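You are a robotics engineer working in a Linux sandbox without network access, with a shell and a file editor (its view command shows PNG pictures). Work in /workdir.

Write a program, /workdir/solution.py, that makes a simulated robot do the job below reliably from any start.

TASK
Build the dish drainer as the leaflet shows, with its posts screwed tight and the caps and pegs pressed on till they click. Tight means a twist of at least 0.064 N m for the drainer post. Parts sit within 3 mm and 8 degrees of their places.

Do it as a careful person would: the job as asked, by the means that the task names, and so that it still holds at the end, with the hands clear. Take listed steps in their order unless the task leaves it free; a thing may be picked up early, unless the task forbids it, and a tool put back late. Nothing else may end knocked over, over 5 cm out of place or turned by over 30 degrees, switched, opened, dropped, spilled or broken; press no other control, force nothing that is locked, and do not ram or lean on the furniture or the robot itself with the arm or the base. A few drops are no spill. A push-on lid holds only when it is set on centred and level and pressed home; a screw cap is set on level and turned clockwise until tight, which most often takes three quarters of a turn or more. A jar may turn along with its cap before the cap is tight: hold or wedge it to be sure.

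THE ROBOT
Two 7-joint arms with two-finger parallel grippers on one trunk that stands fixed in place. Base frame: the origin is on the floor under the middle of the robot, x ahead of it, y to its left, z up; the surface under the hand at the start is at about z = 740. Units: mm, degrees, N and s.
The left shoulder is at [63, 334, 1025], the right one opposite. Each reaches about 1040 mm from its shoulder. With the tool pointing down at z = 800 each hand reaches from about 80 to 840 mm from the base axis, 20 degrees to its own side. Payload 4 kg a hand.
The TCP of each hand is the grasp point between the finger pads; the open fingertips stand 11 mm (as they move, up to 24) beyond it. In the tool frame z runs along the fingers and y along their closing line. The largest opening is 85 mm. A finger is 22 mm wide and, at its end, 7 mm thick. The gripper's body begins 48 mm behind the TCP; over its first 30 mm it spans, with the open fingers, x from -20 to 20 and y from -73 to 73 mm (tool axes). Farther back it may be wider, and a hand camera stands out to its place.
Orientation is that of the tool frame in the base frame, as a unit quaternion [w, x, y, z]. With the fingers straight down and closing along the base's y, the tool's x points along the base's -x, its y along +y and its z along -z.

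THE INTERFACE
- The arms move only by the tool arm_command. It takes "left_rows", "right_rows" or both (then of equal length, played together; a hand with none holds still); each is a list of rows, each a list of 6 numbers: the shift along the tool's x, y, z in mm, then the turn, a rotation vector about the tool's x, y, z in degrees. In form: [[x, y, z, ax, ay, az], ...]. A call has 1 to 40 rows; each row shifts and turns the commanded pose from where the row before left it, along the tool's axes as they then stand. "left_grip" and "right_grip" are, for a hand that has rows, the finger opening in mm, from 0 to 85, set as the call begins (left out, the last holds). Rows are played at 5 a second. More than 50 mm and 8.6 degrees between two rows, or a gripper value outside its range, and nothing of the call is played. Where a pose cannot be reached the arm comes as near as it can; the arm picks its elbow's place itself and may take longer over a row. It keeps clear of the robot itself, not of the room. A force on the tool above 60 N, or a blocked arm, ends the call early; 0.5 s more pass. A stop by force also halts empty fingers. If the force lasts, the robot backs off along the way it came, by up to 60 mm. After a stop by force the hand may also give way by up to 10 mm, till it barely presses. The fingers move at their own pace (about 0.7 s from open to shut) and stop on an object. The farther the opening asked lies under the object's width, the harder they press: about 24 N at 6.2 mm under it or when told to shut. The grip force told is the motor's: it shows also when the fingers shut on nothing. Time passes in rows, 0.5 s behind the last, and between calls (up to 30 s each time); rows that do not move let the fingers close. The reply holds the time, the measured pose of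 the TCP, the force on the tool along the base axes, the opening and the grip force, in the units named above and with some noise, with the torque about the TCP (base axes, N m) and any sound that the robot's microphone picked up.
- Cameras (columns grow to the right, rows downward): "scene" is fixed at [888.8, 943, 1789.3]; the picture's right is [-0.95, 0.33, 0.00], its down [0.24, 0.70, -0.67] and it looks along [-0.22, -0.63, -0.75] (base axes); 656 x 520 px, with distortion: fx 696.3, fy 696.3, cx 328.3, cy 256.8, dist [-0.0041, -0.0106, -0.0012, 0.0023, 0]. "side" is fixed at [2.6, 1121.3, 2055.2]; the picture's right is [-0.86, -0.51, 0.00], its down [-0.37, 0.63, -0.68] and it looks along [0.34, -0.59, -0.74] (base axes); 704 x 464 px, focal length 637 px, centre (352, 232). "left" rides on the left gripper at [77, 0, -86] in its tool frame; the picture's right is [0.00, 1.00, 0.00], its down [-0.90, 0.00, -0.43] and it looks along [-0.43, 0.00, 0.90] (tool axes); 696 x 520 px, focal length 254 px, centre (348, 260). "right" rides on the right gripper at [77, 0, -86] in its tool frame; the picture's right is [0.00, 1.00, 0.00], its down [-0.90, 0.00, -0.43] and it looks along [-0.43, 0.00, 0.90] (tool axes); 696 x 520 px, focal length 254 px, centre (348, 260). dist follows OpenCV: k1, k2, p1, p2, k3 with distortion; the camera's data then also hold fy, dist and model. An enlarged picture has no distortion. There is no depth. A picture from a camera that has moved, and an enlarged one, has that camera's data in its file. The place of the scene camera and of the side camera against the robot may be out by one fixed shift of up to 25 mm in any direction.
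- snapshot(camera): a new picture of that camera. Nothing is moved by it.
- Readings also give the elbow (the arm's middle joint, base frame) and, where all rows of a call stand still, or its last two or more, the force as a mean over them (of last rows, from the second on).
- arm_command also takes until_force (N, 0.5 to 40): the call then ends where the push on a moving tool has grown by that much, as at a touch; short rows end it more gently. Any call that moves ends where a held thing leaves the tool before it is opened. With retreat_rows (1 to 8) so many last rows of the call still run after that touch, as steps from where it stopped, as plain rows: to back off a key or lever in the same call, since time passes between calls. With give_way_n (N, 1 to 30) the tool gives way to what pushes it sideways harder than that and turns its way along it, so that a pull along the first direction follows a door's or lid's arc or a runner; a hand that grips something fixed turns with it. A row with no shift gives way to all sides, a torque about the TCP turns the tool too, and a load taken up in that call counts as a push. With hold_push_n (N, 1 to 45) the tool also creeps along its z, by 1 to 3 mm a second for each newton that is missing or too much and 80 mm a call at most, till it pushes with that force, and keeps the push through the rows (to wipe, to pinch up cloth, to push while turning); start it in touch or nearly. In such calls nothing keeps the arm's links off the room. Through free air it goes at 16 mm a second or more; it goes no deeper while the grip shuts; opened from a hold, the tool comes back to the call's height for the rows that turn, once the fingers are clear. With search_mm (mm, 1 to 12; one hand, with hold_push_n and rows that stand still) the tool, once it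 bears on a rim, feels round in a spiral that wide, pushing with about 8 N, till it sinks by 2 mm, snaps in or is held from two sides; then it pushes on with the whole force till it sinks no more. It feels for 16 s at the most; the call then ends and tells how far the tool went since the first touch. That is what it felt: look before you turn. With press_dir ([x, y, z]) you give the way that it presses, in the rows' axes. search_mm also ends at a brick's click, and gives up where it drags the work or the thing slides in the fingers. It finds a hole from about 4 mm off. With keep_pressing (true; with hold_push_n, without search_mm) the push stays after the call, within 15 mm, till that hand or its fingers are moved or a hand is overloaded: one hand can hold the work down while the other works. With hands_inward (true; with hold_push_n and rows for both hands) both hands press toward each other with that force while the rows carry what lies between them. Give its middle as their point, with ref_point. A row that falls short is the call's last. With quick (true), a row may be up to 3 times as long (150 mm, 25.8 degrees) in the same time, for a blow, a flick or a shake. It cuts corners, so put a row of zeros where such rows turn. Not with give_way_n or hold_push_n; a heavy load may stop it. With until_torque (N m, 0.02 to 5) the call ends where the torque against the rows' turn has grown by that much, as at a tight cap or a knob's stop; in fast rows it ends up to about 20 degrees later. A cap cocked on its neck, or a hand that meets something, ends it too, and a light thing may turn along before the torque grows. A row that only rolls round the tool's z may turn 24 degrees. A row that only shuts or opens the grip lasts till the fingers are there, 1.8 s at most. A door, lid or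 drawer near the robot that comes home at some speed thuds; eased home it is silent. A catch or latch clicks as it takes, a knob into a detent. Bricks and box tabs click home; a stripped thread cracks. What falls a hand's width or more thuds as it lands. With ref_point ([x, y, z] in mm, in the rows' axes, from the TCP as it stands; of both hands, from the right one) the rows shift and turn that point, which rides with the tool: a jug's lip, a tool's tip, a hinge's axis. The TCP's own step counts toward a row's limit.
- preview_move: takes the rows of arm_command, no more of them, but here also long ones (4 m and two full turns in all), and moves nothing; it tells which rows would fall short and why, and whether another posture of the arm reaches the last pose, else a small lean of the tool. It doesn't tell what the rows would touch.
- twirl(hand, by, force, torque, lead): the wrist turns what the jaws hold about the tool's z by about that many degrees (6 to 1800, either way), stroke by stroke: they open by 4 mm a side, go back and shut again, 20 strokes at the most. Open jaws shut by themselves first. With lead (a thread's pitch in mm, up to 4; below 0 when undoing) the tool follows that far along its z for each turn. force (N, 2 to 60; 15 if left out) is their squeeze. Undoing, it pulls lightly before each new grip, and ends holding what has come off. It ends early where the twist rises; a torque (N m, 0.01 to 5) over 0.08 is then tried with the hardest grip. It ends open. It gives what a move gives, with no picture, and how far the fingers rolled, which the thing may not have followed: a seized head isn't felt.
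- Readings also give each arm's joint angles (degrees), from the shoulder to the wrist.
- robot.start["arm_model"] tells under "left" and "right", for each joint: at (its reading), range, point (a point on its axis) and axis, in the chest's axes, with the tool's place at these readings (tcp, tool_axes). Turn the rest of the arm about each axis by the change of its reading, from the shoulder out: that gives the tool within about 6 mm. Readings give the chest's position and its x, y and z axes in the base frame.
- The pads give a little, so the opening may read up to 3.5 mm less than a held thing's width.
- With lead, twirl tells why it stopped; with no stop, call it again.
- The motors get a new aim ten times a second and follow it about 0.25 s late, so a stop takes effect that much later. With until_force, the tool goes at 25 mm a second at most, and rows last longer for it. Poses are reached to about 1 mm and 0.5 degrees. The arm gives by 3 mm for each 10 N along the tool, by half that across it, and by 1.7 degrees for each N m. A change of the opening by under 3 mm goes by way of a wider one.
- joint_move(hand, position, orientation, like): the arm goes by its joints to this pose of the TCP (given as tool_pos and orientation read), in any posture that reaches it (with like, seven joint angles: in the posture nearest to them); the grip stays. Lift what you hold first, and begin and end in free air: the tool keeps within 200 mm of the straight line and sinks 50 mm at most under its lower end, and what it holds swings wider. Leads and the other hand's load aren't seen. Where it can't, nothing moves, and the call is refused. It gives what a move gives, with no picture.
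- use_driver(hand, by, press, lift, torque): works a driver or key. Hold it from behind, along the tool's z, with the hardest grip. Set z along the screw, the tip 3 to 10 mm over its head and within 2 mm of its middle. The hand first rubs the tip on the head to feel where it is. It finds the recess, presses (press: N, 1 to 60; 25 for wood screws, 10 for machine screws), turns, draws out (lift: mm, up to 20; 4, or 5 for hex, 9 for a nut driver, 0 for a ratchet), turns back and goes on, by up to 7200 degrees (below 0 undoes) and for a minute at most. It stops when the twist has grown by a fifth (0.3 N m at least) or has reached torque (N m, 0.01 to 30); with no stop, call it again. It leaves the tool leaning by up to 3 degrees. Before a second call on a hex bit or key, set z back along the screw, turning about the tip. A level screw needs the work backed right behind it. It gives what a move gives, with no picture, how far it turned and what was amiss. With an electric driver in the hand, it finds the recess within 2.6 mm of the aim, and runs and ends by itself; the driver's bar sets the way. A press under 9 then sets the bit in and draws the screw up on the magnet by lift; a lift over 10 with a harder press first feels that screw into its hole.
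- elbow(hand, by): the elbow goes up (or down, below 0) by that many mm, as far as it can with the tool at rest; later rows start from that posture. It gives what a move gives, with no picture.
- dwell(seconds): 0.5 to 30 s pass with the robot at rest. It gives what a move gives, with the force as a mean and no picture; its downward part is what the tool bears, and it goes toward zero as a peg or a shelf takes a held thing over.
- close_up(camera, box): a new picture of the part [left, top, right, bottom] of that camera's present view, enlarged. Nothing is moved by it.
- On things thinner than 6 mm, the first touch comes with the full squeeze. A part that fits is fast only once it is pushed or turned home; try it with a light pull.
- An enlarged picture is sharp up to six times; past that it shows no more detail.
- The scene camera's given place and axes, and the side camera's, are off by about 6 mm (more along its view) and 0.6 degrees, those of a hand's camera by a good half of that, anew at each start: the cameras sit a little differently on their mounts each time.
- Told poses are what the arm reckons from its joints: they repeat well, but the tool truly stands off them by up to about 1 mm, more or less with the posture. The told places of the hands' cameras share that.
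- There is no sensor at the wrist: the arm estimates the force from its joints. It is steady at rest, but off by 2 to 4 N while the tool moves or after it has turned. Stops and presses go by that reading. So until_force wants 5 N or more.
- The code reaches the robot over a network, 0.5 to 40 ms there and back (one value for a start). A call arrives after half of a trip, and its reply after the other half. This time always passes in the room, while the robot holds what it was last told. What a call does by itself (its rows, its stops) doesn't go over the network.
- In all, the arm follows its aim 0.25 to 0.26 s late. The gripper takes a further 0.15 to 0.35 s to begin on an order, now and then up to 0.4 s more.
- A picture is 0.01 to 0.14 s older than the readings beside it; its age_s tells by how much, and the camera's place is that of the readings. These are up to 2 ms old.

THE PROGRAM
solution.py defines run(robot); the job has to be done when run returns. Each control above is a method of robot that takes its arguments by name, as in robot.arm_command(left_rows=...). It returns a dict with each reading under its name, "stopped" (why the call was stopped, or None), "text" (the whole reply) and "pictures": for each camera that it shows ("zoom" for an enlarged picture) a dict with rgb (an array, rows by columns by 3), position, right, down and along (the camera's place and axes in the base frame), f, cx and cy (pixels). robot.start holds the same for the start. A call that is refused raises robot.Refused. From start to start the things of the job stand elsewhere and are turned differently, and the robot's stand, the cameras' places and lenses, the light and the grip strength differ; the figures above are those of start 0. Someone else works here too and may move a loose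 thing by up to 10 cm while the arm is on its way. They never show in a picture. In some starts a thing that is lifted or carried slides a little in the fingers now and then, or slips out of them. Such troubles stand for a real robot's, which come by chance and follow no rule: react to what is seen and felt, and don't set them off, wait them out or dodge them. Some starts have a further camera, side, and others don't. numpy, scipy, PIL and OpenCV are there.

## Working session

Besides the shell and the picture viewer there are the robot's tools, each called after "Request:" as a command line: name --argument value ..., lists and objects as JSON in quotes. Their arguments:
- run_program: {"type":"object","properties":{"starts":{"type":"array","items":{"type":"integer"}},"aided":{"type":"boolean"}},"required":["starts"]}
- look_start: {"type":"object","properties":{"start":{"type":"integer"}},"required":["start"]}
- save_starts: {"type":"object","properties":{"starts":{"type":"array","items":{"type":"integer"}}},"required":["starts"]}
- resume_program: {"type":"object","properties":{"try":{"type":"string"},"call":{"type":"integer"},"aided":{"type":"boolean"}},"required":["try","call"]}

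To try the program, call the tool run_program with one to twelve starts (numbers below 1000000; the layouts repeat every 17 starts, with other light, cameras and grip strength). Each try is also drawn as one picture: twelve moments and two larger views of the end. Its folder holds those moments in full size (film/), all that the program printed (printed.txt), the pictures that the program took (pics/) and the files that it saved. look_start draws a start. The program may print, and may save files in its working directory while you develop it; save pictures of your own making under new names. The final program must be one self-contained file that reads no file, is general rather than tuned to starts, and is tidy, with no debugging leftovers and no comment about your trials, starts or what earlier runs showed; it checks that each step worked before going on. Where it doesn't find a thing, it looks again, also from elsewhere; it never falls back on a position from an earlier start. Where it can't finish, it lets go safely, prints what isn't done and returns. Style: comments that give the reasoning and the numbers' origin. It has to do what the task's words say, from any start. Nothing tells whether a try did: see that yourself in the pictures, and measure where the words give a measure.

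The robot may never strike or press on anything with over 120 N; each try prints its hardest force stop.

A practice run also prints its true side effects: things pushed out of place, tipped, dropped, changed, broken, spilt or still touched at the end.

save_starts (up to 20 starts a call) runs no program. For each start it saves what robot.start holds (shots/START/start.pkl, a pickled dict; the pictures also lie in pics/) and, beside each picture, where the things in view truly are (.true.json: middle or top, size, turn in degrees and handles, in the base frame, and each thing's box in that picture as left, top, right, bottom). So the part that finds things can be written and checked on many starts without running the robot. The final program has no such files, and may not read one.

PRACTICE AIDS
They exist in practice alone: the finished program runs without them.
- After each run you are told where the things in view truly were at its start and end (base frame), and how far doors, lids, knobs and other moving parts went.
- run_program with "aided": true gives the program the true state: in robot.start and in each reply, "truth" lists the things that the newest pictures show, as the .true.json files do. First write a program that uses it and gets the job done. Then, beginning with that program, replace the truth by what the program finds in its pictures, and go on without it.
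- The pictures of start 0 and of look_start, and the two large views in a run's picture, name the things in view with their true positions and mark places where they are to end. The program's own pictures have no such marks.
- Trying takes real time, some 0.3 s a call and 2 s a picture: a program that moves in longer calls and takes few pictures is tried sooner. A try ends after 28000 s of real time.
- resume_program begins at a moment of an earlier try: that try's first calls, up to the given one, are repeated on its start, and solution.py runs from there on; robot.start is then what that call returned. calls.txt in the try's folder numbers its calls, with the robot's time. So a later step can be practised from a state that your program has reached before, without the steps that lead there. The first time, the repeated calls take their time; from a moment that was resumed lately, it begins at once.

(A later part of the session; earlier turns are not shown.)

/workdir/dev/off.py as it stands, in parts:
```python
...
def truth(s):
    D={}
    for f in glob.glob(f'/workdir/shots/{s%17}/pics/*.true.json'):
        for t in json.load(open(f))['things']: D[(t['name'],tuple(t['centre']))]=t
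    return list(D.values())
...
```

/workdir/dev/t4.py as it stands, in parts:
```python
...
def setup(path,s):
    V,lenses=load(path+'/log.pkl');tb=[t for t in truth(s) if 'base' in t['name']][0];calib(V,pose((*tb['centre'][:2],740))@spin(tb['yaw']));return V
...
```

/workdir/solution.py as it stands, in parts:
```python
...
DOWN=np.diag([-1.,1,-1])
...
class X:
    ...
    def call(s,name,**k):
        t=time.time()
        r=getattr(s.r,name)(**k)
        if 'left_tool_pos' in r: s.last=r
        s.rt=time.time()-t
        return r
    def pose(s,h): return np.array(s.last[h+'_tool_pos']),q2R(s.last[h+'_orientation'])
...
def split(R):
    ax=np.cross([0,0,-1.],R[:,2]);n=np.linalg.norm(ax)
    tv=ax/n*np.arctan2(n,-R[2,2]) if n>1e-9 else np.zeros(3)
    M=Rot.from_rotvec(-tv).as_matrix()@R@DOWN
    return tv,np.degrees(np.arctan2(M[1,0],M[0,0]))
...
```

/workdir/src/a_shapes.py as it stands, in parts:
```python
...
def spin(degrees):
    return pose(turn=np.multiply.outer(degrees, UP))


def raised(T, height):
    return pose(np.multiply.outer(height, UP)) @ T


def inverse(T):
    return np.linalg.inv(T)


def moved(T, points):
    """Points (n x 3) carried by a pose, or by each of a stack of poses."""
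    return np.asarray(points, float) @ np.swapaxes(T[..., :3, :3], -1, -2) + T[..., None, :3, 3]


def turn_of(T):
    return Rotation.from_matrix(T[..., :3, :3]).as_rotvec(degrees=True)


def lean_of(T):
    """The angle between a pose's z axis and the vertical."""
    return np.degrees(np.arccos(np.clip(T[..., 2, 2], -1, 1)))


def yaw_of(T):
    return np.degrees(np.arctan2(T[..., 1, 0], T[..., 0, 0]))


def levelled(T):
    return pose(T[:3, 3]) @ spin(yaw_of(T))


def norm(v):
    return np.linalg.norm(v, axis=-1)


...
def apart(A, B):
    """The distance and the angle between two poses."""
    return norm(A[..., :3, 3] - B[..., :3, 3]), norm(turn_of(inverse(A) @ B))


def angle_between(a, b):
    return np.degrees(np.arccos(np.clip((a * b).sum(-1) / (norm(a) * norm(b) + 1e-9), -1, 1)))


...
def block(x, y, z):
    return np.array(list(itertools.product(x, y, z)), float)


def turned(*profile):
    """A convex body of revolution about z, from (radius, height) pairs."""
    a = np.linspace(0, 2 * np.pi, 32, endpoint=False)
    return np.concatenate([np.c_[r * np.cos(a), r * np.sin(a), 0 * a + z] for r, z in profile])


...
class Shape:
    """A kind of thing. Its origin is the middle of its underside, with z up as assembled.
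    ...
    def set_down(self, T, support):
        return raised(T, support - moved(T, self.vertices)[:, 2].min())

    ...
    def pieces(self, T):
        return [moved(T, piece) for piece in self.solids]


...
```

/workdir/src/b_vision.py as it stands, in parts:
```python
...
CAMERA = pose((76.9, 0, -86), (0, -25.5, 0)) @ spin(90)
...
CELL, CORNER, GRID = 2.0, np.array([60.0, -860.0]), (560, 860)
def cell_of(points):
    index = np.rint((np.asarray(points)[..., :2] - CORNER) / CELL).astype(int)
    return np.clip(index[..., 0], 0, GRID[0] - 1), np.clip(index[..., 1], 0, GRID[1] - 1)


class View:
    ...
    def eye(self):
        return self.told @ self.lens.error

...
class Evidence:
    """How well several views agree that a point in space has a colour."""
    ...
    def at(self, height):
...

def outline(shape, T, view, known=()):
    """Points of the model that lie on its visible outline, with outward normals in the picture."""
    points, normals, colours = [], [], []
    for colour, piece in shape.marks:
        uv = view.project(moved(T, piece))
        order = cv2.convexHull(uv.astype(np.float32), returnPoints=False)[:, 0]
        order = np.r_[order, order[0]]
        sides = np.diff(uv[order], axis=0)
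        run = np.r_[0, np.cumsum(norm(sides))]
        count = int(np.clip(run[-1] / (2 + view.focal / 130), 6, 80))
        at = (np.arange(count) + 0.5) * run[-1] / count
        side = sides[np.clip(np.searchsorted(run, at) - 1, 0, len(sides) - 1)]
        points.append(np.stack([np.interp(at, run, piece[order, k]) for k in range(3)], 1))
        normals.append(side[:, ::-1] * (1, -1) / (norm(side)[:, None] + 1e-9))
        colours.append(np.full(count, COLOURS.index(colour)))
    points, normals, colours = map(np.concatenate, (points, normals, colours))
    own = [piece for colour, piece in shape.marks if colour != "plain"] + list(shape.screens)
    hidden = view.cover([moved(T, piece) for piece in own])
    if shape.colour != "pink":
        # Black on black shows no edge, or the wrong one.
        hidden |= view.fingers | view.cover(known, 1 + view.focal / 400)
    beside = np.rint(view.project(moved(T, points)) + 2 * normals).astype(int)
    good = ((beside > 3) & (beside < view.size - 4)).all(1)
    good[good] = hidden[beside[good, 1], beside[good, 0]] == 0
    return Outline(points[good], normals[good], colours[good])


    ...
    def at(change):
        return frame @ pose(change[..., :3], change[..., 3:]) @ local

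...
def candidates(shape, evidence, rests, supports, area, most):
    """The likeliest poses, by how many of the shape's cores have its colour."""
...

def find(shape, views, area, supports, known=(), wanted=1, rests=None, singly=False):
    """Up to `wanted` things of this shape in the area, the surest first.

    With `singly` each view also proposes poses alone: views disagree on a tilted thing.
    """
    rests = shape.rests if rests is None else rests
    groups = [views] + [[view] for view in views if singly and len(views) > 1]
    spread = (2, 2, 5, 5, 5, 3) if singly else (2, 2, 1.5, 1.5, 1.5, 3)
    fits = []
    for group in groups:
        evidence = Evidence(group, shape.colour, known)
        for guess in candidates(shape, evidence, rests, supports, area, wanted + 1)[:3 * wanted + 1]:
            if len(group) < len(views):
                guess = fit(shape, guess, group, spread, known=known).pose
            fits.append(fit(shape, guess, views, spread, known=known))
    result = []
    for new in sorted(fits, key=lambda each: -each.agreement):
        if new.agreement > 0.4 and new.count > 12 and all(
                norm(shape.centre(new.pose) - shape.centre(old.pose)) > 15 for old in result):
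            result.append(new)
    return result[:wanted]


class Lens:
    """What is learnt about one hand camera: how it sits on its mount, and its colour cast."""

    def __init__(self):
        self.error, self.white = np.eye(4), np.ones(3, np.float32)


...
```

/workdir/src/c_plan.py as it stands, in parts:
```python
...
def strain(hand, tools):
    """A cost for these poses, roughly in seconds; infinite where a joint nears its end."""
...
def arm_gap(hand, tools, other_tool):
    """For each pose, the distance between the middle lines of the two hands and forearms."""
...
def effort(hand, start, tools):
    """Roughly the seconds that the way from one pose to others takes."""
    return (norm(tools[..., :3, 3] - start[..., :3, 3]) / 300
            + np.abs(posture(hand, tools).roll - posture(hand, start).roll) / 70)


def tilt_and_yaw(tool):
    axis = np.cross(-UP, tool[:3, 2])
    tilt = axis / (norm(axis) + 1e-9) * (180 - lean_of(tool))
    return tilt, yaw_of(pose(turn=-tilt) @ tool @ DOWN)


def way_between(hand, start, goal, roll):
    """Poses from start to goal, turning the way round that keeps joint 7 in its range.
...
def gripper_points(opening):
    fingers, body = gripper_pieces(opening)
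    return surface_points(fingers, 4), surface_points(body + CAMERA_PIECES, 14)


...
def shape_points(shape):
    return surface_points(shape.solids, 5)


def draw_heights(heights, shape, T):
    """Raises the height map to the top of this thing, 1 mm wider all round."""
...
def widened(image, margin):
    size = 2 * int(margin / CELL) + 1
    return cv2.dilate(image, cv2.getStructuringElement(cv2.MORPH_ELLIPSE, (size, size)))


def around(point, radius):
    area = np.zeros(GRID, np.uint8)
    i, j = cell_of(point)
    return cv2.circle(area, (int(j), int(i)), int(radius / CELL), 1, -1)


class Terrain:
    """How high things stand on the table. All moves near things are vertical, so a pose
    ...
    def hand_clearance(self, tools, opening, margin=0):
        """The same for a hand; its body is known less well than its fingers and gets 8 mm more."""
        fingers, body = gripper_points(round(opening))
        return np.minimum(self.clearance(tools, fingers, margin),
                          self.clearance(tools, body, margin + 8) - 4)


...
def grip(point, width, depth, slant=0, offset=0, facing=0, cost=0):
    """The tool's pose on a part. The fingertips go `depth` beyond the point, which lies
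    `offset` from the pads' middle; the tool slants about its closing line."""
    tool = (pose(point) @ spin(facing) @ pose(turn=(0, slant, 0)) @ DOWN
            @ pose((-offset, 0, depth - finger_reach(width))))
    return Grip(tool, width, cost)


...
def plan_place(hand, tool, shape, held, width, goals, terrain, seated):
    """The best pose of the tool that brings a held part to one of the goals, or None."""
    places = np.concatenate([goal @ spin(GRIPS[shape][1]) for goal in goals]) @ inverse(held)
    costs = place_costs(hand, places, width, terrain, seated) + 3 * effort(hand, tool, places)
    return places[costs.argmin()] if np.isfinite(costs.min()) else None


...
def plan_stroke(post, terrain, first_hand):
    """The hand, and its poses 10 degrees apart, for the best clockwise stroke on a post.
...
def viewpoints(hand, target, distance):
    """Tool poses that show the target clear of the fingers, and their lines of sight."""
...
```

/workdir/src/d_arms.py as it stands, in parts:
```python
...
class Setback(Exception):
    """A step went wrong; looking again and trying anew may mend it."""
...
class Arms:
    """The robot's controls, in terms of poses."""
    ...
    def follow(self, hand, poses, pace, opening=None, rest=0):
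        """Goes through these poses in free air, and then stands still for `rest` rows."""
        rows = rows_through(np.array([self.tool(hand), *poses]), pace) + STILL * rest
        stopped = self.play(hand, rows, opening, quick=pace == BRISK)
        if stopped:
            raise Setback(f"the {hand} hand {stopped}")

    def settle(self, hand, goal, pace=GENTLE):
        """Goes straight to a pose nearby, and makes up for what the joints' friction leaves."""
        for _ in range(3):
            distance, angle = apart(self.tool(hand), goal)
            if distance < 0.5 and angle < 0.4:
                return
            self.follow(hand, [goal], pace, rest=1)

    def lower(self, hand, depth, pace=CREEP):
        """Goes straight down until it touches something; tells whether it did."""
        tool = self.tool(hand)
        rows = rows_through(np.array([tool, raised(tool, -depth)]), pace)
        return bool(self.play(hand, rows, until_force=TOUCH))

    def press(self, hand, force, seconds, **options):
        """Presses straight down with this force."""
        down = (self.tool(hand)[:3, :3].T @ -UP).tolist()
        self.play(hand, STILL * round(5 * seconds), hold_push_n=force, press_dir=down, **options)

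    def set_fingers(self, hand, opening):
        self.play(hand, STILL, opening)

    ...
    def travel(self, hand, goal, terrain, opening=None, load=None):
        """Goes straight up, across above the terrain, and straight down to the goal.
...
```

```bash
cd /workdir; cat > src/e_bench.py <<'E'


# ---------------------------------------------------------------------------- the bench

BOARD = TABLE + 8
# The cup, the tallest thing that stands loose, ends 94 mm above the table. Ways keep above that
# everywhere, as such a thing may have been moved since it was last seen.
CRUISE = TABLE + 95
# A post on its board ends 136 mm above the table, the leaflet 262 mm.
ABOVE_PARTS, ABOVE_ALL = TABLE + 145, TABLE + 255
# Where the left hand looks first (x, y, yaw); the right one does the same, mirrored.
SURVEY = ((430, 475, 90), (540, 285, 90), (430, 125, 270))
SHELF_SEAT = pose((89, 0, 131))
COUNTS = {POST: 4, HOOP: 5, SHELF: 1, CUP: 1, CAP: 4, PEG: 2}


class Part:
    def __init__(self, shape, T):
        self.shape, self.pose = shape, T

    @property
    def centre(self):
        return self.shape.centre(self.pose)


def hulls(mask, least):
    """The points of each patch of a mask that has at least so many cells."""
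    solid = cv2.morphologyEx(mask.astype(np.uint8), cv2.MORPH_OPEN, np.ones((5, 5)))
    patches = cv2.findContours(solid, cv2.RETR_EXTERNAL, cv2.CHAIN_APPROX_SIMPLE)[0]
    return [patch for patch in patches if cv2.contourArea(patch) > least]


def filled(outlines):
    mask = np.zeros(GRID, np.uint8)
    for points in outlines:
        cv2.fillConvexPoly(mask, cv2.convexHull(points), 1)
    return mask


def box_around(point, radius):
    return point + radius * np.r_[np.eye(3), -np.eye(3)]


class Bench:
    """What is known of the table and the things on it, and the looking that finds it out."""

    def __init__(self, arms):
        self.arms = arms
        self.table = around((480, 0), 900)
        self.ground = np.full(GRID, ABOVE_ALL, np.float32)
        self.base = self.leaflet = None
        self.loose = []     # parts
        self.fitted = []    # (shape, pose on the base)
        self.busy = None    # the hand that holds something

    # -- the room

    def things(self, without=None):
        things = [(part.shape, part.pose) for part in self.loose if part is not without]
        if self.base is not None:
            things += [(BASE, self.base)] + [(shape, self.base @ T) for shape, T in self.fitted]
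        if self.leaflet is not None:
            things.append((LEAFLET, self.leaflet))
        return things

    def terrain(self, without=None, floor=0):
        return Terrain(np.maximum(self.ground, floor), self.things(without))

    def screens(self, part=None):
        """The pieces of other things that may hide this part or be taken for it."""
        def beneath(shape, T):
            return shape is BASE or (shape is SHELF and part is not None and part.centre[2] > T[2, 3])
        return [piece for shape, T in self.things(part) if not beneath(shape, T)
                for piece in shape.pieces(T)]

    def gap_on_way(self, hand, goal):
        way = way_between(hand, self.arms.tool(hand), goal, self.arms.now[hand + "_joint angles"][6])
        return arm_gap(hand, way, self.arms.tool(OTHER[hand]))

    def move(self, hand, goal, opening=None, load=None, without=None):
        """Takes a hand to a pose, after getting the other one out of the way."""
        if self.busy != OTHER[hand] and self.gap_on_way(hand, goal).min() < ARM_GAP:
            self.park(OTHER[hand])
        self.arms.travel(hand, goal, self.terrain(without, CRUISE), opening, load)

    def park(self, hand):
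        rest = pose((350, 450 * SIDE[hand], 1020)) @ spin(180) @ DOWN
        self.arms.travel(hand, rest, self.terrain(floor=CRUISE))

    # -- looking

    def viewpoint(self, hands, target, distance, dislike, without=None):
        """The hand and pose that see the target at the least cost."""
        heights, cruise = self.terrain(without).heights, self.terrain(floor=CRUISE)
        options = []
        for hand in hands:
            tools, sights = viewpoints(hand, target, distance)
            rays = target - sights[:, None] * np.arange(25.0, distance, 3)[:, None]
            hidden = (rays[..., 2] < heights[cell_of(rays)]).any(1)
            costs = (effort(hand, self.arms.tool(hand), tools) + 0.3 * strain(hand, tools)
                     + 6 * hidden + dislike(hand, tools, sights))
            options += [(cost, hand, tool) for cost, tool in zip(costs, tools)]
        for _, hand, tool in sorted(options, key=lambda option: option[0]):
            if cruise.hand_clearance(tool, 85, 14) > 18:
                gaps = self.gap_on_way(hand, tool)
                if self.busy != OTHER[hand] or gaps.min() >= min(ARM_GAP, gaps[0]):
                    return hand, tool
        raise Setback("there is no place to look from")

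    def views_of(self, target, radius, count, distance, without=None, hands=HANDS, rolled=False):
        """Pictures of a spot: first a steep one, then others from directions unlike those so far."""
        views = []

        def dislike(hand, tools, sights):
            cost = 0 if views else angle_between(sights, -UP) / 8
            for view in views:
                cost += np.maximum(40 - angle_between(sights, target - view.eye[:3, 3]), 0) / 6
                if rolled:
                    cost += np.maximum(80 - apart(tools @ CAMERA, view.eye)[1], 0) / 12
            return cost

        for _ in range(count):
            hand, tool = self.viewpoint(hands, target, distance, dislike, without)
            self.move(hand, tool, 85)
            views.append(self.arms.look(hand, box_around(target, radius)))
            hands = (hand,)
        return views

    def overview(self):
        views = []
        for hand in HANDS:
            for x, y, yaw in SURVEY:
                self.move(hand, pose((x, y * SIDE[hand], 1030)) @ spin(yaw * SIDE[hand]) @ DOWN, 85)
                views.append(self.arms.look(hand))
        return views

    def second_overview(self):
        """Pictures of the table from other places than the first overview's."""
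        views = []
        for hand in HANDS:
            for x, y in ((620, 90), (650, 430), (370, 480), (350, 180)):
                target = np.array([x, y * SIDE[hand], TABLE])
                views += self.views_of(target, 500, 1, 390, hands=(hand,))
        return views

    # -- the first survey

    def survey(self):
        """Finds the base, the cameras' errors, the table, the leaflet and the parts."""
        views = self.overview()
        if not self.find_empty_base(views):
            views += self.second_overview()
            if not self.find_empty_base(views):
                raise Setback("the base was not found")
        self.calibrate(views)
        self.map_table(views)
        self.ground[:] = ABOVE_PARTS
        holes = moved(self.base, HOLES).mean(0)
        closer = [view for hand in HANDS
                  for view in self.views_of(holes, 110, 3, 285, hands=(hand,), rolled=True)]
        self.calibrate(views + closer)
        self.map_table(views)
        for shape, count in COUNTS.items():
            found = find(shape, views, self.table, (TABLE, BOARD), self.screens(), count,
                         shape.rests[:1])
            self.loose += [Part(shape, each.pose) for each in found]
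        self.map_racks()

    def find_empty_base(self, views):
        # The holes look the same from both ends; the tray's outline tells which end is which.
        middle = np.mean(HOLES, 0) * (1, 1, 0)
        ends = np.eye(4), pose(middle) @ spin(180) @ pose(-middle)
        fits = [fit(BASE, guess @ end, [view], (4, 4, 2, 0.3, 0.3, 2)) for view in views
                for guess in candidates(BASE, Evidence([view], "dark"), BASE.rests, [TABLE],
                                        self.table, 2) for end in ends]
        # A base that is off by one hole agrees to 0.64 at most.
        fits = [each for each in fits if each.agreement > 0.72 and each.count > 60]
        if fits:
            self.base = max(fits, key=merit).pose
        return bool(fits)

    def calibrate(self, views):
        fits = [(view, fit(BASE, self.base, [view], (4, 4, 3, 0.3, 0.3, 1))) for view in views]
        sightings = [(view, each.pose) for view, each in fits
                     if each.agreement > 0.72 and each.count > 60]
        if not sightings:
            raise Setback("the base is no longer where it was")
        self.base = calibrate(sightings)

    def map_table(self, views):
        patches = hulls(Evidence(views, "table").at(TABLE) > 0.5, 2000)
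        if not patches:
            raise Setback("the table was not found")
        self.table = widened(filled([np.concatenate(patches)]), 12)
        boards = filled(hulls(Evidence(views, "board").at(BOARD) * self.table > 0.5, 500))
        self.ground = np.where(widened(boards, 2), BOARD, TABLE).astype(np.float32)
        lattice = np.zeros_like(self.table)
        lattice[::5, ::5] = self.table[::5, ::5]
        guesses = candidates(LEAFLET, Evidence(views, "plain"), LEAFLET.rests, [TABLE], lattice, 1)
        if not guesses:
            raise Setback("the leaflet was not found")
        self.leaflet = fit(LEAFLET, guesses[0], views, (6, 6, 2, 0.2, 2, 1.5)).pose

    def map_racks(self):
        """The hoops stand in two rails 14 mm high, and the posts on pins."""
        racks = {HOOP: [block((x - 10, x + 10), (-26, 26), (0, 15)) for x in (-45, 45)],
                 POST: [turned((5, 0), (5, 11))]}
        for part in self.loose:
            if part.shape in racks:
                rack = Shape("rack", "plain", racks[part.shape])
                draw_heights(self.ground, rack, rack.set_down(levelled(part.pose), BOARD))

    # -- loose parts

    def examine(self, part):
        """Looks closely at a part from two sides; tells whether it is still there."""
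        shape, known = part.shape, self.screens(part)
        size = norm(shape.vertices - shape.middle).max()
        views = self.views_of(part.centre, size + 8, 2, 215 + size / 2, part)
        fits = [fit(shape, part.pose, views, (3, 3, 3, 3, 3, 3), known=known)]
        if shape is CAP:
            # From afar a cap looks the same whether it stands or lies, and whichever way.
            middle = pose(shape.centre(fits[0].pose))
            for rest, period in shape.rests:
                for yaw in range(0, period + 1, 30)[:12]:
                    guess = middle @ spin(yaw) @ pose(-shape.centre(rest)) @ rest
                    fits.append(fit(shape, guess, views, (1.5, 1.5, 1.5, 3, 3, 10), known=known))
        best = max(fits, key=lambda each: each.agreement)
        if best.agreement < 0.6 or best.count < 20:
            return False
        part.pose = best.pose
        if shape is not SHELF and lean_of(part.pose) < 3:
            part.pose = pose(part.centre) @ spin(yaw_of(part.pose)) @ pose(-shape.middle)
        bottom = moved(part.pose, shape.vertices)[:, 2].min()
        for support in (TABLE, BOARD):
            if shape is not SHELF and abs(bottom - support) < 2:
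                part.pose = shape.set_down(part.pose, support)
        return True

    def seek(self, shape, near=None):
        """Looks for one more loose part of a kind, first around a place, then everywhere."""
        looks = [self.overview, self.second_overview]
        if near is not None:
            looks.insert(0, lambda: self.views_of(np.r_[near[:2], TABLE], 170, 3, 330))
        for look in looks:
            found = find(shape, look(), self.table, (TABLE, BOARD), self.screens(), 2)
            for each in found:
                part = Part(shape, each.pose)
                self.loose.append(part)
                if self.examine(part):
                    return part
                self.loose.remove(part)
        return None

    # -- the drainer

    def marker(self):
        """The shape by which the drainer is known at this stage, and its pose on the base."""
        if any(shape is SHELF for shape, _ in self.fitted):
            return SHELF, SHELF_SEAT
        marks = [(colour, moved(T, piece)) for shape, T in self.fitted for colour, piece in shape.marks]
        empty = 2 * sum(shape is HOOP for shape, _ in self.fitted)
        return Shape("drainer", "dark", [TRAY], marks=BASE.marks[empty:] + marks), np.eye(4)

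    def base_in(self, view, spread, load=()):
        """The base's pose as this view shows it, or None."""
        shape, seat = self.marker()
        known = list(load) + [piece for part in self.loose for piece in part.shape.pieces(part.pose)]
        if shape is SHELF:
            known += [piece for other, T in self.fitted if T[2, 3] > seat[2, 3] or other is CUP
                      for piece in other.pieces(self.base @ T)]
        found = fit(shape, self.base @ seat, [view], (spread, spread, 0.7, 0.1, 0.1, spread / 3),
                    known=known)
        return found.pose @ inverse(seat) if found.agreement > 0.55 and found.count > 25 else None

    def post_watcher(self, hand, target):
        """Sets the other hand where it sees the target from the side, across the working hand's
        fingers but 35 degrees off, so that hoops in a row do not cover each other."""
        closing = self.arms.tool(hand)[:3, 1] * (1, 1, 0)

        def dislike(_, tools, sights):
            aside = angle_between(sights * (1, 1, 0), closing)
            return (np.abs(np.minimum(aside, 180 - aside) - 35) / 12
                    + np.maximum(55 - angle_between(sights, -UP), 0) / 5)

        watcher, tool = self.viewpoint((OTHER[hand],), target, 370, dislike,
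                                       min(self.loose, key=lambda part: norm(part.centre - target)))
        self.move(watcher, tool, 85)

    def close_views(self, hand, part, watched):
        """Pictures of a part over the drainer. They also renew the base's pose."""
        corners, load = moved(part.pose, part.shape.vertices), part.shape.pieces(part.pose)
        wide = self.arms.look(hand)
        views = [self.arms.look(hand, corners)]
        base = self.base_in(wide, 2, load)
        if base is None:
            base = self.base_in(wide, 7, load)
        if base is not None:
            self.base = base
        if watched:
            side = self.arms.look(OTHER[hand], np.r_[corners, moved(self.base, TRAY * 0.8)])
            side.hand_pieces += wide.hand_pieces
            seen = self.base_in(side, 2, load)
            if seen is not None:
                if base is None:
                    self.base = base = seen
                # The arms' errors differ by a millimetre or so; the base ties them together.
                side.told = self.base @ inverse(seen) @ side.told
            views.append(side)
        if base is None:
            raise Setback("the drainer is not where it was")
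        return views
E
cat > src/f_job.py <<'E'


# ---------------------------------------------------------------------------- the job

# seats: poses on the base; entry: how far above its seat a part first meets the drainer;
# force: what pushes it home
Step = namedtuple("Step", "shape seats entry force")
STEPS = (
    Step(HOOP, [pose((x, 0, 12)) @ spin(90) for x, _, _ in HOLES[::2]], 15.3, 12),
    Step(POST, [pose((x, y, 17)) for x, y, _ in STUDS], 9.5, 8),
    Step(SHELF, [SHELF_SEAT], 14, 5),
    Step(CAP, [SHELF_SEAT @ pose((x, y, 4)) for x in (49, -49) for y in (-88, 88)], 10, 30),
    Step(PEG, [SHELF_SEAT @ pose((0, y, 4)) for y in (-63, 63)], 10, 30),
    Step(CUP, [SHELF_SEAT @ pose((0, 0, -57))], 61, 5),
)
TRIES = 6


class Job:
    """Takes the parts to their seats."""

    def __init__(self, robot):
        self.arms = Arms(robot)
        self.bench = Bench(self.arms)
        # While a part is held: the part, its pose in the tool frame, and its width.
        self.part = self.held = self.width = None

    @property
    def hand(self):
        return self.bench.busy

    @property
    def tool(self):
        return self.arms.tool(self.hand)

    def height_over(self, goal):
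        return (self.tool @ self.held)[2, 3] - goal[2, 3]

    # -- choosing

    def choose(self, shape, goal):
        """The loose part of this kind that is nearest to the goal, freshly looked at."""
        parts = [part for part in self.bench.loose if part.shape is shape]
        near = None
        if parts:
            part = min(parts, key=lambda each: norm(each.centre - goal[:3, 3]))
            if self.bench.examine(part):
                return part
            self.bench.loose.remove(part)
            near = part.centre
        part = self.bench.seek(shape, near)
        if part is None:
            raise Setback(f"no {shape.name} was found")
        return part

    def free_spots(self, part):
        """Places on the bare table with room all round, those between the arms first."""
        bench = self.bench
        taken = (bench.terrain(part).heights > TABLE) | (bench.table == 0)
        room = CELL * cv2.distanceTransform(1 - taken.astype(np.uint8), cv2.DIST_L2, 5)
        spots = CORNER + CELL * np.moveaxis(np.indices(GRID), 0, -1)
        size = norm(part.shape.vertices - part.shape.middle).max()
        costs = np.where(room > size + 12, norm(spots - (450, 0)) - 4 * np.minimum(room - size, 55), np.inf)
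        for _ in range(6):
            if np.isfinite(costs.min()):
                spot = spots.reshape(-1, 2)[costs.argmin()]
                costs[around(spot, 130) > 0] = np.inf
                yield [pose((*spot, TABLE)) @ spin(yaw) @ pose(-part.shape.centre(rest) * (1, 1, 0)) @ rest
                       for rest, period in part.shape.rests[part.shape is HOOP:2]
                       for yaw in range(0, max(period, 1), 60)]

    def plan(self, part, goal):
        """A move to the goal, or else to a spot on the table from which there is one."""
        terrain, tools = self.bench.terrain(part), {hand: self.arms.tool(hand) for hand in HANDS}
        move = plan_move(part.shape, part.pose, [goal], terrain, tools, True)
        if move:
            return move
        for rests in self.free_spots(part):
            for rest in rests:
                move = plan_move(part.shape, part.pose, [rest], terrain, tools, False)
                if move and plan_move(part.shape, rest, [goal], terrain, tools, True):
                    return move
        raise Setback(f"no grip takes the {part.shape.name} to its place")

    # -- taking and carrying

    def take(self, part, move):
        arms, bench, hand, shape = self.arms, self.bench, move.hand, part.shape
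        held, width = inverse(move.pick) @ part.pose, move.grip.width
        opening = min(width + TAKE_GAP, 85)
        tips = moved(move.pick, gripper_points(round(opening))[0])[:, 2].min()
        rise = moved(part.pose, shape.vertices)[:, 2].max() + 15 - tips
        bench.move(hand, raised(move.pick, rise), opening)

        # A last look, in case the part has been moved while the hand was on its way.
        view = arms.look(hand, moved(part.pose, shape.vertices))
        found = fit(shape, part.pose, [view], (1.5, 1.5, 0.3, 0.3, 0.3, 1), known=bench.screens(part))
        if found.agreement < 0.45 or apart(found.pose, part.pose)[0] > 4:
            raise Setback(f"the {shape.name} is not where it was")
        part.pose = found.pose
        pick = part.pose @ inverse(held)
        arms.settle(hand, raised(pick, rise))
        arms.lower(hand, rise, (5, 1))
        if arms.tool(hand)[2, 3] - pick[2, 3] > 4:
            raise Setback(f"the fingers met something above the {shape.name}")

        # The fingers centre the part along their closing line, and only along that.
        held = inverse(arms.tool(hand)) @ part.pose
        held[1, 3] -= (inverse(arms.tool(hand)) @ pick)[1, 3]
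        arms.set_fingers(hand, 0)
        bench.busy, self.part, self.held, self.width = hand, part, held, width
        self.check_hold()
        arms.follow(hand, [raised(self.tool, 24)], (6, 2))
        self.check_hold()

    def check_hold(self):
        """The pads give by up to 3.5 mm; empty fingers read under 1 mm."""
        self.part.pose = self.tool @ self.held
        if not max(self.width - 4.5, 0.8) < self.arms.opening(self.hand) < self.width + 3:
            raise Setback(f"the {self.part.shape.name} is not in the fingers")

    def place_for(self, goals, seated):
        place = plan_place(self.hand, self.tool, self.part.shape, self.held, self.width, goals,
                           self.bench.terrain(self.part), seated)
        if place is None:
            raise Setback(f"held like this, the {self.part.shape.name} does not get to its place")
        return place

    def carry(self, goal):
        if apart(self.tool, goal)[0] < 45 and apart(self.tool, goal)[1] < 20:
            self.arms.settle(self.hand, goal)
        else:
            load = moved(self.held, shape_points(self.part.shape))
            self.bench.move(self.hand, goal, load=load, without=self.part)
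        self.check_hold()

    def look_at_held(self, watched):
        """Measures how the part sits in the fingers, and where the drainer is."""
        part = self.part
        self.check_hold()
        views = self.bench.close_views(self.hand, part, watched)
        for spread in ((2, 0.5, 1.5, 1.5, 2.5, 1), (6, 1, 8, 5, 12, 3)):
            found = fit(part.shape, part.pose, views, spread, self.tool, self.bench.screens(part))
            if found.agreement > 0.55:
                part.pose, self.held = found.pose, inverse(self.tool) @ found.pose
                return
        raise Setback(f"the {part.shape.name} is not seen in the fingers")

    def let_go(self):
        hand = self.hand
        self.part.pose = self.tool @ self.held
        self.arms.set_fingers(hand, self.width + LEAVE_GAP)
        self.bench.busy = self.part = None
        return hand

    def put_down(self, goals):
        place = self.place_for(goals, False)
        self.carry(raised(place, 20))
        self.arms.lower(self.hand, 21)
        hand = self.let_go()
        self.arms.follow(hand, [raised(self.arms.tool(hand), 40)], GENTLE)

    # -- fitting

    def insert(self, step, seat):
        """Brings the held part over its seat, and lowers it until it has entered."""
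        bench, arms = self.bench, self.arms
        self.carry(raised(self.place_for([bench.base @ seat], True), step.entry + 28))
        bench.post_watcher(self.hand, step.shape.centre(raised(bench.base @ seat, step.entry)))
        self.look_at_held(True)
        for _ in range(3):
            self.carry(raised(self.place_for([bench.base @ seat], True), step.entry + 7))
            self.look_at_held(True)
            arms.settle(self.hand, raised(self.place_for([bench.base @ seat], True), step.entry + 5))
            goal = bench.base @ seat
            arms.lower(self.hand, self.height_over(goal) + 1)
            if self.height_over(goal) > step.entry - 3.5:
                arms.press(self.hand, 8, 2, search_mm=4)
            if self.height_over(goal) < step.entry - 3.5:
                arms.press(self.hand, step.force, 2)
                self.look_at_held(True)
                return
            arms.follow(self.hand, [raised(self.tool, 12)], GENTLE)
        raise Setback(f"the {step.shape.name} does not enter its seat")

    def screw(self, hand, post):
        """Turns a post that sits on its stud clockwise until it is tight."""
        arms, bench = self.arms, self.bench
        hand, stroke = plan_stroke(post.pose, bench.terrain(post), hand)
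        if hand is None:
            raise Setback("no hand can turn the post")
        upright = lean_of(stroke[0]) > 177
        angle = 10 * (len(stroke) - 1)
        bench.move(hand, raised(stroke[0], 50), 14 + LEAVE_GAP)
        arms.follow(hand, [stroke[0]], GENTLE)
        turns = raised(stroke, -np.arange(len(stroke)) * 10 / 360)
        for count in range(-(-1250 // angle)):
            if count:
                arms.follow(hand, stroke[::-1], BRISK if upright else STEADY, rest=1)
            arms.settle(hand, stroke[0])
            arms.set_fingers(hand, 0)
            if not 9.5 < arms.opening(hand) < 17:
                raise Setback("the post is not in the fingers")
            offset = arms.tool(hand) @ inverse(stroke[0])
            arms.follow(hand, offset @ turns, BRISK if upright else STEADY)
            arms.set_fingers(hand, 14 + LEAVE_GAP)
        if upright:
            arms.follow(hand, stroke[:len(stroke) // 3:-1], BRISK, rest=1)
            arms.settle(hand, stroke[len(stroke) // 3 + 1])
            arms.call("twirl", hand=hand, by=720, force=20, torque=0.085, lead=1)
        return hand

    def install(self, step, seat):
        """One try at filling a seat; tells whether it is filled."""
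        bench, arms, shape = self.bench, self.arms, step.shape
        part = self.choose(shape, bench.base @ seat)
        goal = bench.base @ seat
        move = self.plan(part, goal)
        self.take(part, move)
        if move.goal is not goal:
            self.put_down([move.goal])
            return False
        self.insert(step, seat)
        hand = self.let_go()
        if shape is POST:
            part.pose = pose((*part.pose[:2, 3], TABLE + seat[2, 3]))
            hand = self.screw(hand, part)
        arms.follow(hand, [raised(arms.tool(hand), 45)], GENTLE, rest=1)
        part.pose = bench.base @ seat
        views = bench.close_views(hand, part, True)
        found = fit(shape, bench.base @ seat, views, (2, 2, 3, 2, 2, 2), known=bench.screens(part))
        print("SEATED", shape.name, found.agreement.round(2), (inverse(bench.base @ seat) @ found.pose)[:3, 3].round(1),
              turn_of(inverse(bench.base @ seat) @ found.pose).round(1))
        bench.loose.remove(part)
        bench.fitted.append((shape, seat))
        return True

    def recover(self):
        raise

    def build(self):
        if self.bench.base is None:
            self.bench.survey()
        for step in STEPS:
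            for seat in step.seats[sum(shape is step.shape for shape, _ in self.bench.fitted):]:
                for _ in range(TRIES):
                    try:
                        if self.install(step, seat):
                            break
                    except Setback as setback:
                        print(f"Setback: {setback}.")
                        self.recover()
        for hand in HANDS:
            self.bench.park(hand)


def run(robot):
    Job(robot).build()
E
python3 - <<'E'
p='/workdir/src/b_vision.py';s=open(p).read()
s=s.replace('''def outline(shape''','''def merit(found):
    """Good agreement over few points may be chance, so the count weighs in."""
    return found.agreement * np.sqrt(found.count)


def outline(shape''')
a=s.index("def find(shape");b=s.index("class Lens")
s=s[:a]+'''def find(shape, views, area, supports, known=(), wanted=1, rests=None):
    """Up to `wanted` things of this shape in the area, the surest first."""
    rests = shape.rests if rests is None else rests
    groups, spread = [views], (2, 2, 1.5, 1.5, 1.5, 3)
    if shape is SHELF:
        # It may lie aslant on other things; then the views disagree, and each proposes alone.
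        groups, spread = [[view] for view in views], (2, 2, 5, 5, 5, 3)
        supports = [support + 6 for support in supports]
    fits = []
    for group in groups:
        evidence = Evidence(group, shape.colour, known)
        for guess in candidates(shape, evidence, rests, supports, area, wanted + 2)[:3 * wanted + 2]:
            found = fit(shape, guess, group, spread, known=known)
            if len(group) < len(views) and found.agreement > 0.4:
                found = fit(shape, found.pose, views, spread, known=known)
            fits.append(found)
    result = []
    for new in sorted(fits, key=merit, reverse=True):
        if new.agreement > 0.4 and new.count > 12 and all(
                norm(shape.centre(new.pose) - shape.centre(old.pose)) > 15 for old in result):
            result.append(new)
    return result[:wanted]


'''+s[b:]
open(p,'w').write(s)
E
cat > dev/hooks.py <<'E'


# ======== DEV HOOKS
import pickle, os, time, sys, json, traceback, inspect
np.set_printoptions(precision=1, suppress=True, linewidth=200)
CFG = json.load(open('/workdir/dev/cfg.json'))
class D: n=0; t=0; pic=0; job=None; fit=0; views=[]; quiet=0; t0=time.time()
LOG=open('log.txt','w',buffering=1)
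def log(*a): print('%4d %6.1f'%(D.n,D.t),*a,file=LOG)
_print=print
def print(*a,**k):
    _print(*a,**k)
    if 'file' not in k: log('PRINT',*a)
def ps(T): return '%s %s'%(T[:3,3],turn_of(T))
def tl(T):
    t,y=tilt_and_yaw(T);return '%s y%.0f t%s'%(T[:3,3],y,t[:2].round())
class Rob:
    def __init__(s,r): s.r=r;s.start=r.start;s.Refused=r.Refused
    def __getattr__(s,name):
        def f(**k):
            r=getattr(s.r,name)(**k);D.n+=1
            if 't' in r and 'left_tool_pos' in r:
                D.t=r['t'];h=k.get('hand') or ('left' if 'left_rows' in k else 'right')
                ex=[l for l in r['text'].split('\n') if not l.startswith(('left_','right_','chest','t:')) and 'joints allow' not in l]
                w,x,y,z=r[h+'_orientation'];T=pose(r[h+'_tool_pos'],Rotation.from_quat([x,y,z,w]).as_rotvec(degrees=True))
                st=[fr.function for fr in inspect.stack(0)[2:7] if fr.function not in('call','play','follow')][:2]
                log(h[0],'/'.join(st),len(k.get(h+'_rows',[])) or name,{a:b for a,b in k.items() if a in('hold_push_n','search_mm',h+'_grip')} or '',tl(T),'F',r[h+'_contact_force'],'w',r[h+'_gripper_width'],r[h+'_finger_force'],'j7 %.0f ey %.0f'%(r[h+'_joint angles'][6],r[h+'_elbow'][1]),'!! '+' | '.join(ex) if ex else '')
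            return r
        return f
_look=Arms.look
def look(s,hand,points=None):
    v=_look(s,hand,points);v.n=D.n;v.hand=hand
    os.makedirs('v',exist_ok=True)
    sm=v.smooth;v.smooth=None;pickle.dump(v.__dict__|{'lens':v.lens.__dict__},open('v/%04d.pkl'%D.n,'wb'));v.smooth=sm
    log('look',hand,'f%.0f'%v.focal);return v
Arms.look=look
SH={s.name:s for s in (BASE,HOOP,POST,CAP,PEG,CUP,SHELF,LEAFLET)}
_fit=fit
def fit(shape,guess,views,spread,axes=None,known=()):
    f=_fit(shape,guess,views,spread,axes,known);who=inspect.stack(0)[1].function
    if who not in('find','find_empty_base','<listcomp>'):
        D.fit+=1;d=shape.centre(f.pose)-shape.centre(guess);r=turn_of(f.pose@inverse(guess))
        if axes is not None: d,r=d@axes[:3,:3],r@axes[:3,:3]
        log('  fit#%d'%D.fit,who,shape.name,[v.n for v in views],'a%.2f n%d'%(f.agreement,f.count),'c',shape.centre(f.pose),'lean %.1f'%lean_of(f.pose),'d',d,r)
        os.makedirs('f',exist_ok=True)
        pickle.dump(dict(shape=shape.name,marks=shape.marks if shape.name not in SH else None,guess=guess,views=[(v.n,v.told,v.hand_pieces[8:],v.lens.error) for v in views],spread=spread,axes=axes,known=[k.astype(np.float32) for k in known],pose=f.pose),open('f/%04d.pkl'%D.fit,'wb'))
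    return f
_pm=plan_move
def plan_move(shape,start,goals,terrain,tools,seated):
    t=time.time();m=_pm(shape,start,goals,terrain,tools,seated)
    log('plan',shape.name,seated,'%.1fs'%(time.time()-t),m and (m.hand,round(m.cost,1),tl(m.pick),ps(m.grip.tool)));return m
def state(j):
    b=j.bench
    return dict(n=D.n,table=b.table,ground=b.ground,base=b.base,leaflet=b.leaflet,loose=[(p.shape.name,p.pose) for p in b.loose],fitted=[(s.name,T) for s,T in b.fitted],lenses={h:l.__dict__ for h,l in j.arms.lenses.items()})
def restore(j,S):
    b=j.bench;b.table,b.ground,b.base,b.leaflet=S['table'],S['ground'],S['base'],S['leaflet'];D.n=S['n']
    b.loose=[Part(SH[n],T) for n,T in S['loose']];b.fitted=[(SH[n],T) for n,T in S['fitted']]
    for h in HANDS: j.arms.lenses[h].__dict__.update(S['lenses'][h])
_install=Job.install
class Stop(BaseException): pass
def install(s,step,seat):
    import gzip
    pickle.dump(state(s),gzip.open('state%04d.gz'%D.n,'wb'))
    log('==== install',step.shape.name,len(s.bench.fitted),'real %.0f'%(time.time()-D.t0))
    if not s.bench.fitted: log('parts',*['\n      %s %s lean %.0f'%(p.shape.name,p.centre,lean_of(p.pose)) for p in s.bench.loose],'\n base',ps(s.bench.base),'leaflet',ps(s.bench.leaflet),[ps(l.error) for l in s.arms.lenses.values()])
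    if len(s.bench.fitted)>=CFG.get('stop',99): raise Stop
    return _install(s,step,seat)
Job.install=install
_init=Job.__init__
def init(s,robot):
    _init(s,Rob(robot));D.job=s
    if CFG.get('resume'):
        import gzip
        restore(s,pickle.load(gzip.open(CFG['resume'])))
Job.__init__=init
_run=run
def run(robot):
    try: _run(robot)
    except Stop: pass
    except Exception: _print(traceback.format_exc()[-900:]);log(traceback.format_exc())
    print('end t %.0f real %.0f calls %d'%(D.t,time.time()-D.t0,D.n))
E
cat > build.sh <<'E'
#!/bin/bash
# ./build.sh            final program
# ./build.sh '{"stop":3}'   dev build with that config
cd /workdir; cat src/[a-f]_*.py > solution.py
if [ -n "$1" ]; then echo "$1" > dev/cfg.json; cat dev/hooks.py >> solution.py; fi
python3 -m py_compile solution.py && rm -rf __pycache__
E
chmod +x build.sh; ./build.sh '{}'
cat > dev/t12.py <<'E'
exec(open('/workdir/dev/t4.py').read().split("if __name__")[0])
for f in sorted(glob.glob('/workdir/src/[d-f]_*.py')): exec(compile(open(f).read(),f,'exec'))
for s in (0,4,7,10,14,16):
    V=setup(f'runs/011_start{s}',s);S=[v for v in V if v and v.tag=='survey'];print('== start',s)
    b=Bench(None);t=time.time();b.find_empty_base(S);b.map_table(S);T=truth(s);print(time.time()-t)
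    for shape,count in COUNTS.items():
        t=time.time();F=find(shape,S,b.table,(TABLE,BOARD),b.screens(),count,shape.rests[:1]);out=[]
        b.loose+=[Part(shape,f.pose) for f in F]
        for f in F:
            c=shape.centre(f.pose);tt=[np.array(x['centre']) for x in T if shape.name in x['name']]
            e=min((c-x for x in tt),key=norm) if tt else c
            out.append('%s l%.0f a%.2f n%d'%(e.round(),lean_of(f.pose),f.agreement,f.count))
        print(' ',shape.name,'%.1fs'%(time.time()-t),' | '.join(out))
    b.map_racks()
    pickle.dump(dict(table=b.table,ground=b.ground,base=b.base,leaflet=b.leaflet,loose=[(p.shape.name,p.pose) for p in b.loose]),open(f'tmp/bench{s}.pkl','wb'))
E
time python3 dev/t12.py
```

```text
== start 0
6.1838698387146
  post 0.8s [ 1. -0.  2.] l0 a0.84 n77 | [ 12.   2. -11.] l1 a0.82 n81 | [-2. -1.  1.] l2 a0.81 n77 | [ 0. -0.  1.] l0 a0.81 n76
  hoop 1.5s [ 0. -0. -1.] l0 a0.83 n255 | [ 0. -0. -0.] l0 a0.86 n176 | [ 0. -1. -1.] l1 a0.80 n189 | [ 0. -1. -0.] l1 a0.72 n134 | [ 0. -1. -1.] l1 a0.74 n125
  shelf 7.9s [2. 0. 0.] l3 a0.87 n385
  cup 0.4s [1. 0. 2.] l1 a0.83 n147
  cap 0.4s [ 1. -0.  1.] l0 a0.94 n34 | [ 1. -2.  2.] l1 a0.81 n25 | [ 1.  0. -2.] l1 a0.80 n25 | [ 1. -1. -0.] l1 a0.63 n25
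  peg 1.1s [ 604. -493.  776.] l1 a0.95 n43 | [ 462. -406.  775.] l1 a0.94 n34
== start 4
6.460129022598267
  post 0.7s [ 0. -0. -5.] l0 a0.80 n80 | [0. 0. 1.] l0 a0.75 n66 | [ 0. -0. -5.] l0 a0.69 n54 | [-0. -1.  2.] l0 a0.69 n50
  hoop 1.4s [-0. -0. -1.] l0 a0.83 n191 | [ 0. -0. -1.] l1 a0.83 n173 | [ 0. -0. -1.] l1 a0.82 n175 | [ 0.  0. -1.] l0 a0.79 n181 | [ 0. -0. -3.] l0 a0.81 n165
  shelf 8.4s [-0.  1.  1.] l0 a0.96 n531
  cup 0.4s [-0.  1.  1.] l0 a0.63 n90
  cap 0.4s [-0. -0.  1.] l2 a0.77 n35 | [0. 0. 1.] l1 a0.80 n32 | [1. 0. 3.] l1 a0.81 n28 | [-0.  0.  1.] l2 a0.49 n22
  peg 1.1s [ 639. -310.  776.] l0 a0.91 n94 | [ 240. -350.  777.] l1 a0.72 n51
== start 7
5.676824569702148
  post 0.8s [ 1. -0.  1.] l0 a0.76 n93 | [ 1.  0. -5.] l0 a0.69 n48 | [1. 0. 1.] l1 a0.62 n53 | [ 2. -0.  2.] l1 a0.58 n44
  hoop 1.5s [ 1. -0. -1.] l0 a0.78 n227 | [ 1. -0. -1.] l0 a0.83 n191 | [ 1. -0. -1.] l1 a0.80 n156 | [ 1. -1. -1.] l0 a0.78 n95 | [ 1. -0. -2.] l1 a0.74 n95
  shelf 6.7s [ 1. -0.  2.] l10 a0.91 n458
  cup 0.4s [1. 0. 1.] l0 a0.72 n114
  cap 0.4s [ 1. -0.  1.] l0 a0.91 n33 | [ 0. -2.  4.] l1 a0.86 n27 | [ 2. -0.  1.] l0 a0.60 n18 | [ 2. -3.  6.] l1 a0.46 n14
  peg 1.1s [ 409. -301.  785.] l0 a0.89 n77 | [ 244. -129.  775.] l4 a0.74 n52
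== start 10
7.135775804519653
  post 0.8s [-2. -1.  0.] l1 a0.88 n92 | [-2. -1. -1.] l1 a0.83 n70 | [ 4. -1. -9.] l1 a0.66 n49
  hoop 1.5s [-1. -0. -1.] l1 a0.89 n184 | [-1.  0. -2.] l1 a0.88 n175 | [-1.  0. -1.] l0 a0.87 n175 | [-1. -0. -2.] l1 a0.83 n184 | [-1.  0. -1.] l0 a0.82 n128
  shelf 9.1s [-1. -2. -0.] l5 a0.83 n154
  cup 0.4s [-1. -0.  2.] l0 a0.65 n101
  cap 0.4s [-1. -0. -0.] l0 a0.94 n33 | [-1. -0.  1.] l1 a0.81 n27 | [-0.  0.  0.] l0 a0.95 n19
  peg 1.1s [ 783. -386.  775.] l0 a0.91 n60 | [ 408. -208.  778.] l0 a0.91 n56
== start 14
7.216151475906372
  post 0.8s [-1.  0. -0.] l0 a0.85 n75 | [-1.  0. -1.] l0 a0.80 n65 | [-0.  1. -5.] l1 a0.84 n58 | [-1.  0. -0.] l0 a0.71 n67
  hoop 1.6s [-1.  1. -1.] l1 a0.86 n175 | [-1.  1. -1.] l1 a0.82 n186 | [-1.  1. -2.] l1 a0.82 n152 | [-1.  1. -2.] l1 a0.83 n144 | [-1.  1. -1.] l1 a0.82 n147
  shelf 9.3s [-1.  1. -0.] l5 a0.97 n289
  cup 0.4s [-0. -2. -1.] l1 a0.55 n67
  cap 0.4s [-0.  1. -3.] l1 a0.80 n30 | [-2.  0.  1.] l1 a0.66 n26 | [-1.  1.  0.] l0 a0.81 n16 | [ 0.  1. -1.] l1 a0.60 n24
  peg 1.2s [ 323. -256.  776.] l0 a0.92 n76 | [ 325. -125.  776.] l0 a0.92 n73
== start 16
6.823359966278076
  post 1.0s [ 1.  2. -1.] l0 a0.83 n71 | [-1. -1.  0.] l2 a0.78 n72 | [ 0. -0. -0.] l1 a0.59 n80 | [-207. -247.    0.] l0 a0.54 n30
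  hoop 1.8s [ 1.  3. -3.] l2 a0.79 n149 | [ 1.  3. -7.] l1 a0.69 n174 | [-0.  1. -3.] l1 a0.72 n156 | [ 1.  3. -2.] l1 a0.80 n124 | [ 1.  1. -3.] l1 a0.70 n146
  shelf 8.7s [-0. -1.  0.] l0 a0.89 n518
  cup 0.5s [ 0. -0.  1.] l1 a0.66 n112
  cap 0.5s [-0. -0.  0.] l0 a1.00 n21 | [ 0.  1. -3.] l1 a0.80 n32 | [ 1.  1. -0.] l1 a0.64 n24 | [-1.  2. -2.] l1 a0.63 n23
  peg 1.3s [369. -97. 775.] l0 a0.91 n68 | [ 649. -271.  776.] l0 a0.79 n82
real	1m58.834s
user	2m0.249s
sys	0m3.814s
```

```bash
cd /workdir; python3 - <<'E'
p='/workdir/src/e_bench.py';s=open(p).read()
s=s.replace('''        self.calibrate(views + closer)
''','''        views += self.second_overview()
        self.calibrate(views + closer)
''')
open(p,'w').write(s)
E
./build.sh '{"stop":6}'
```

```text
(no output)
```

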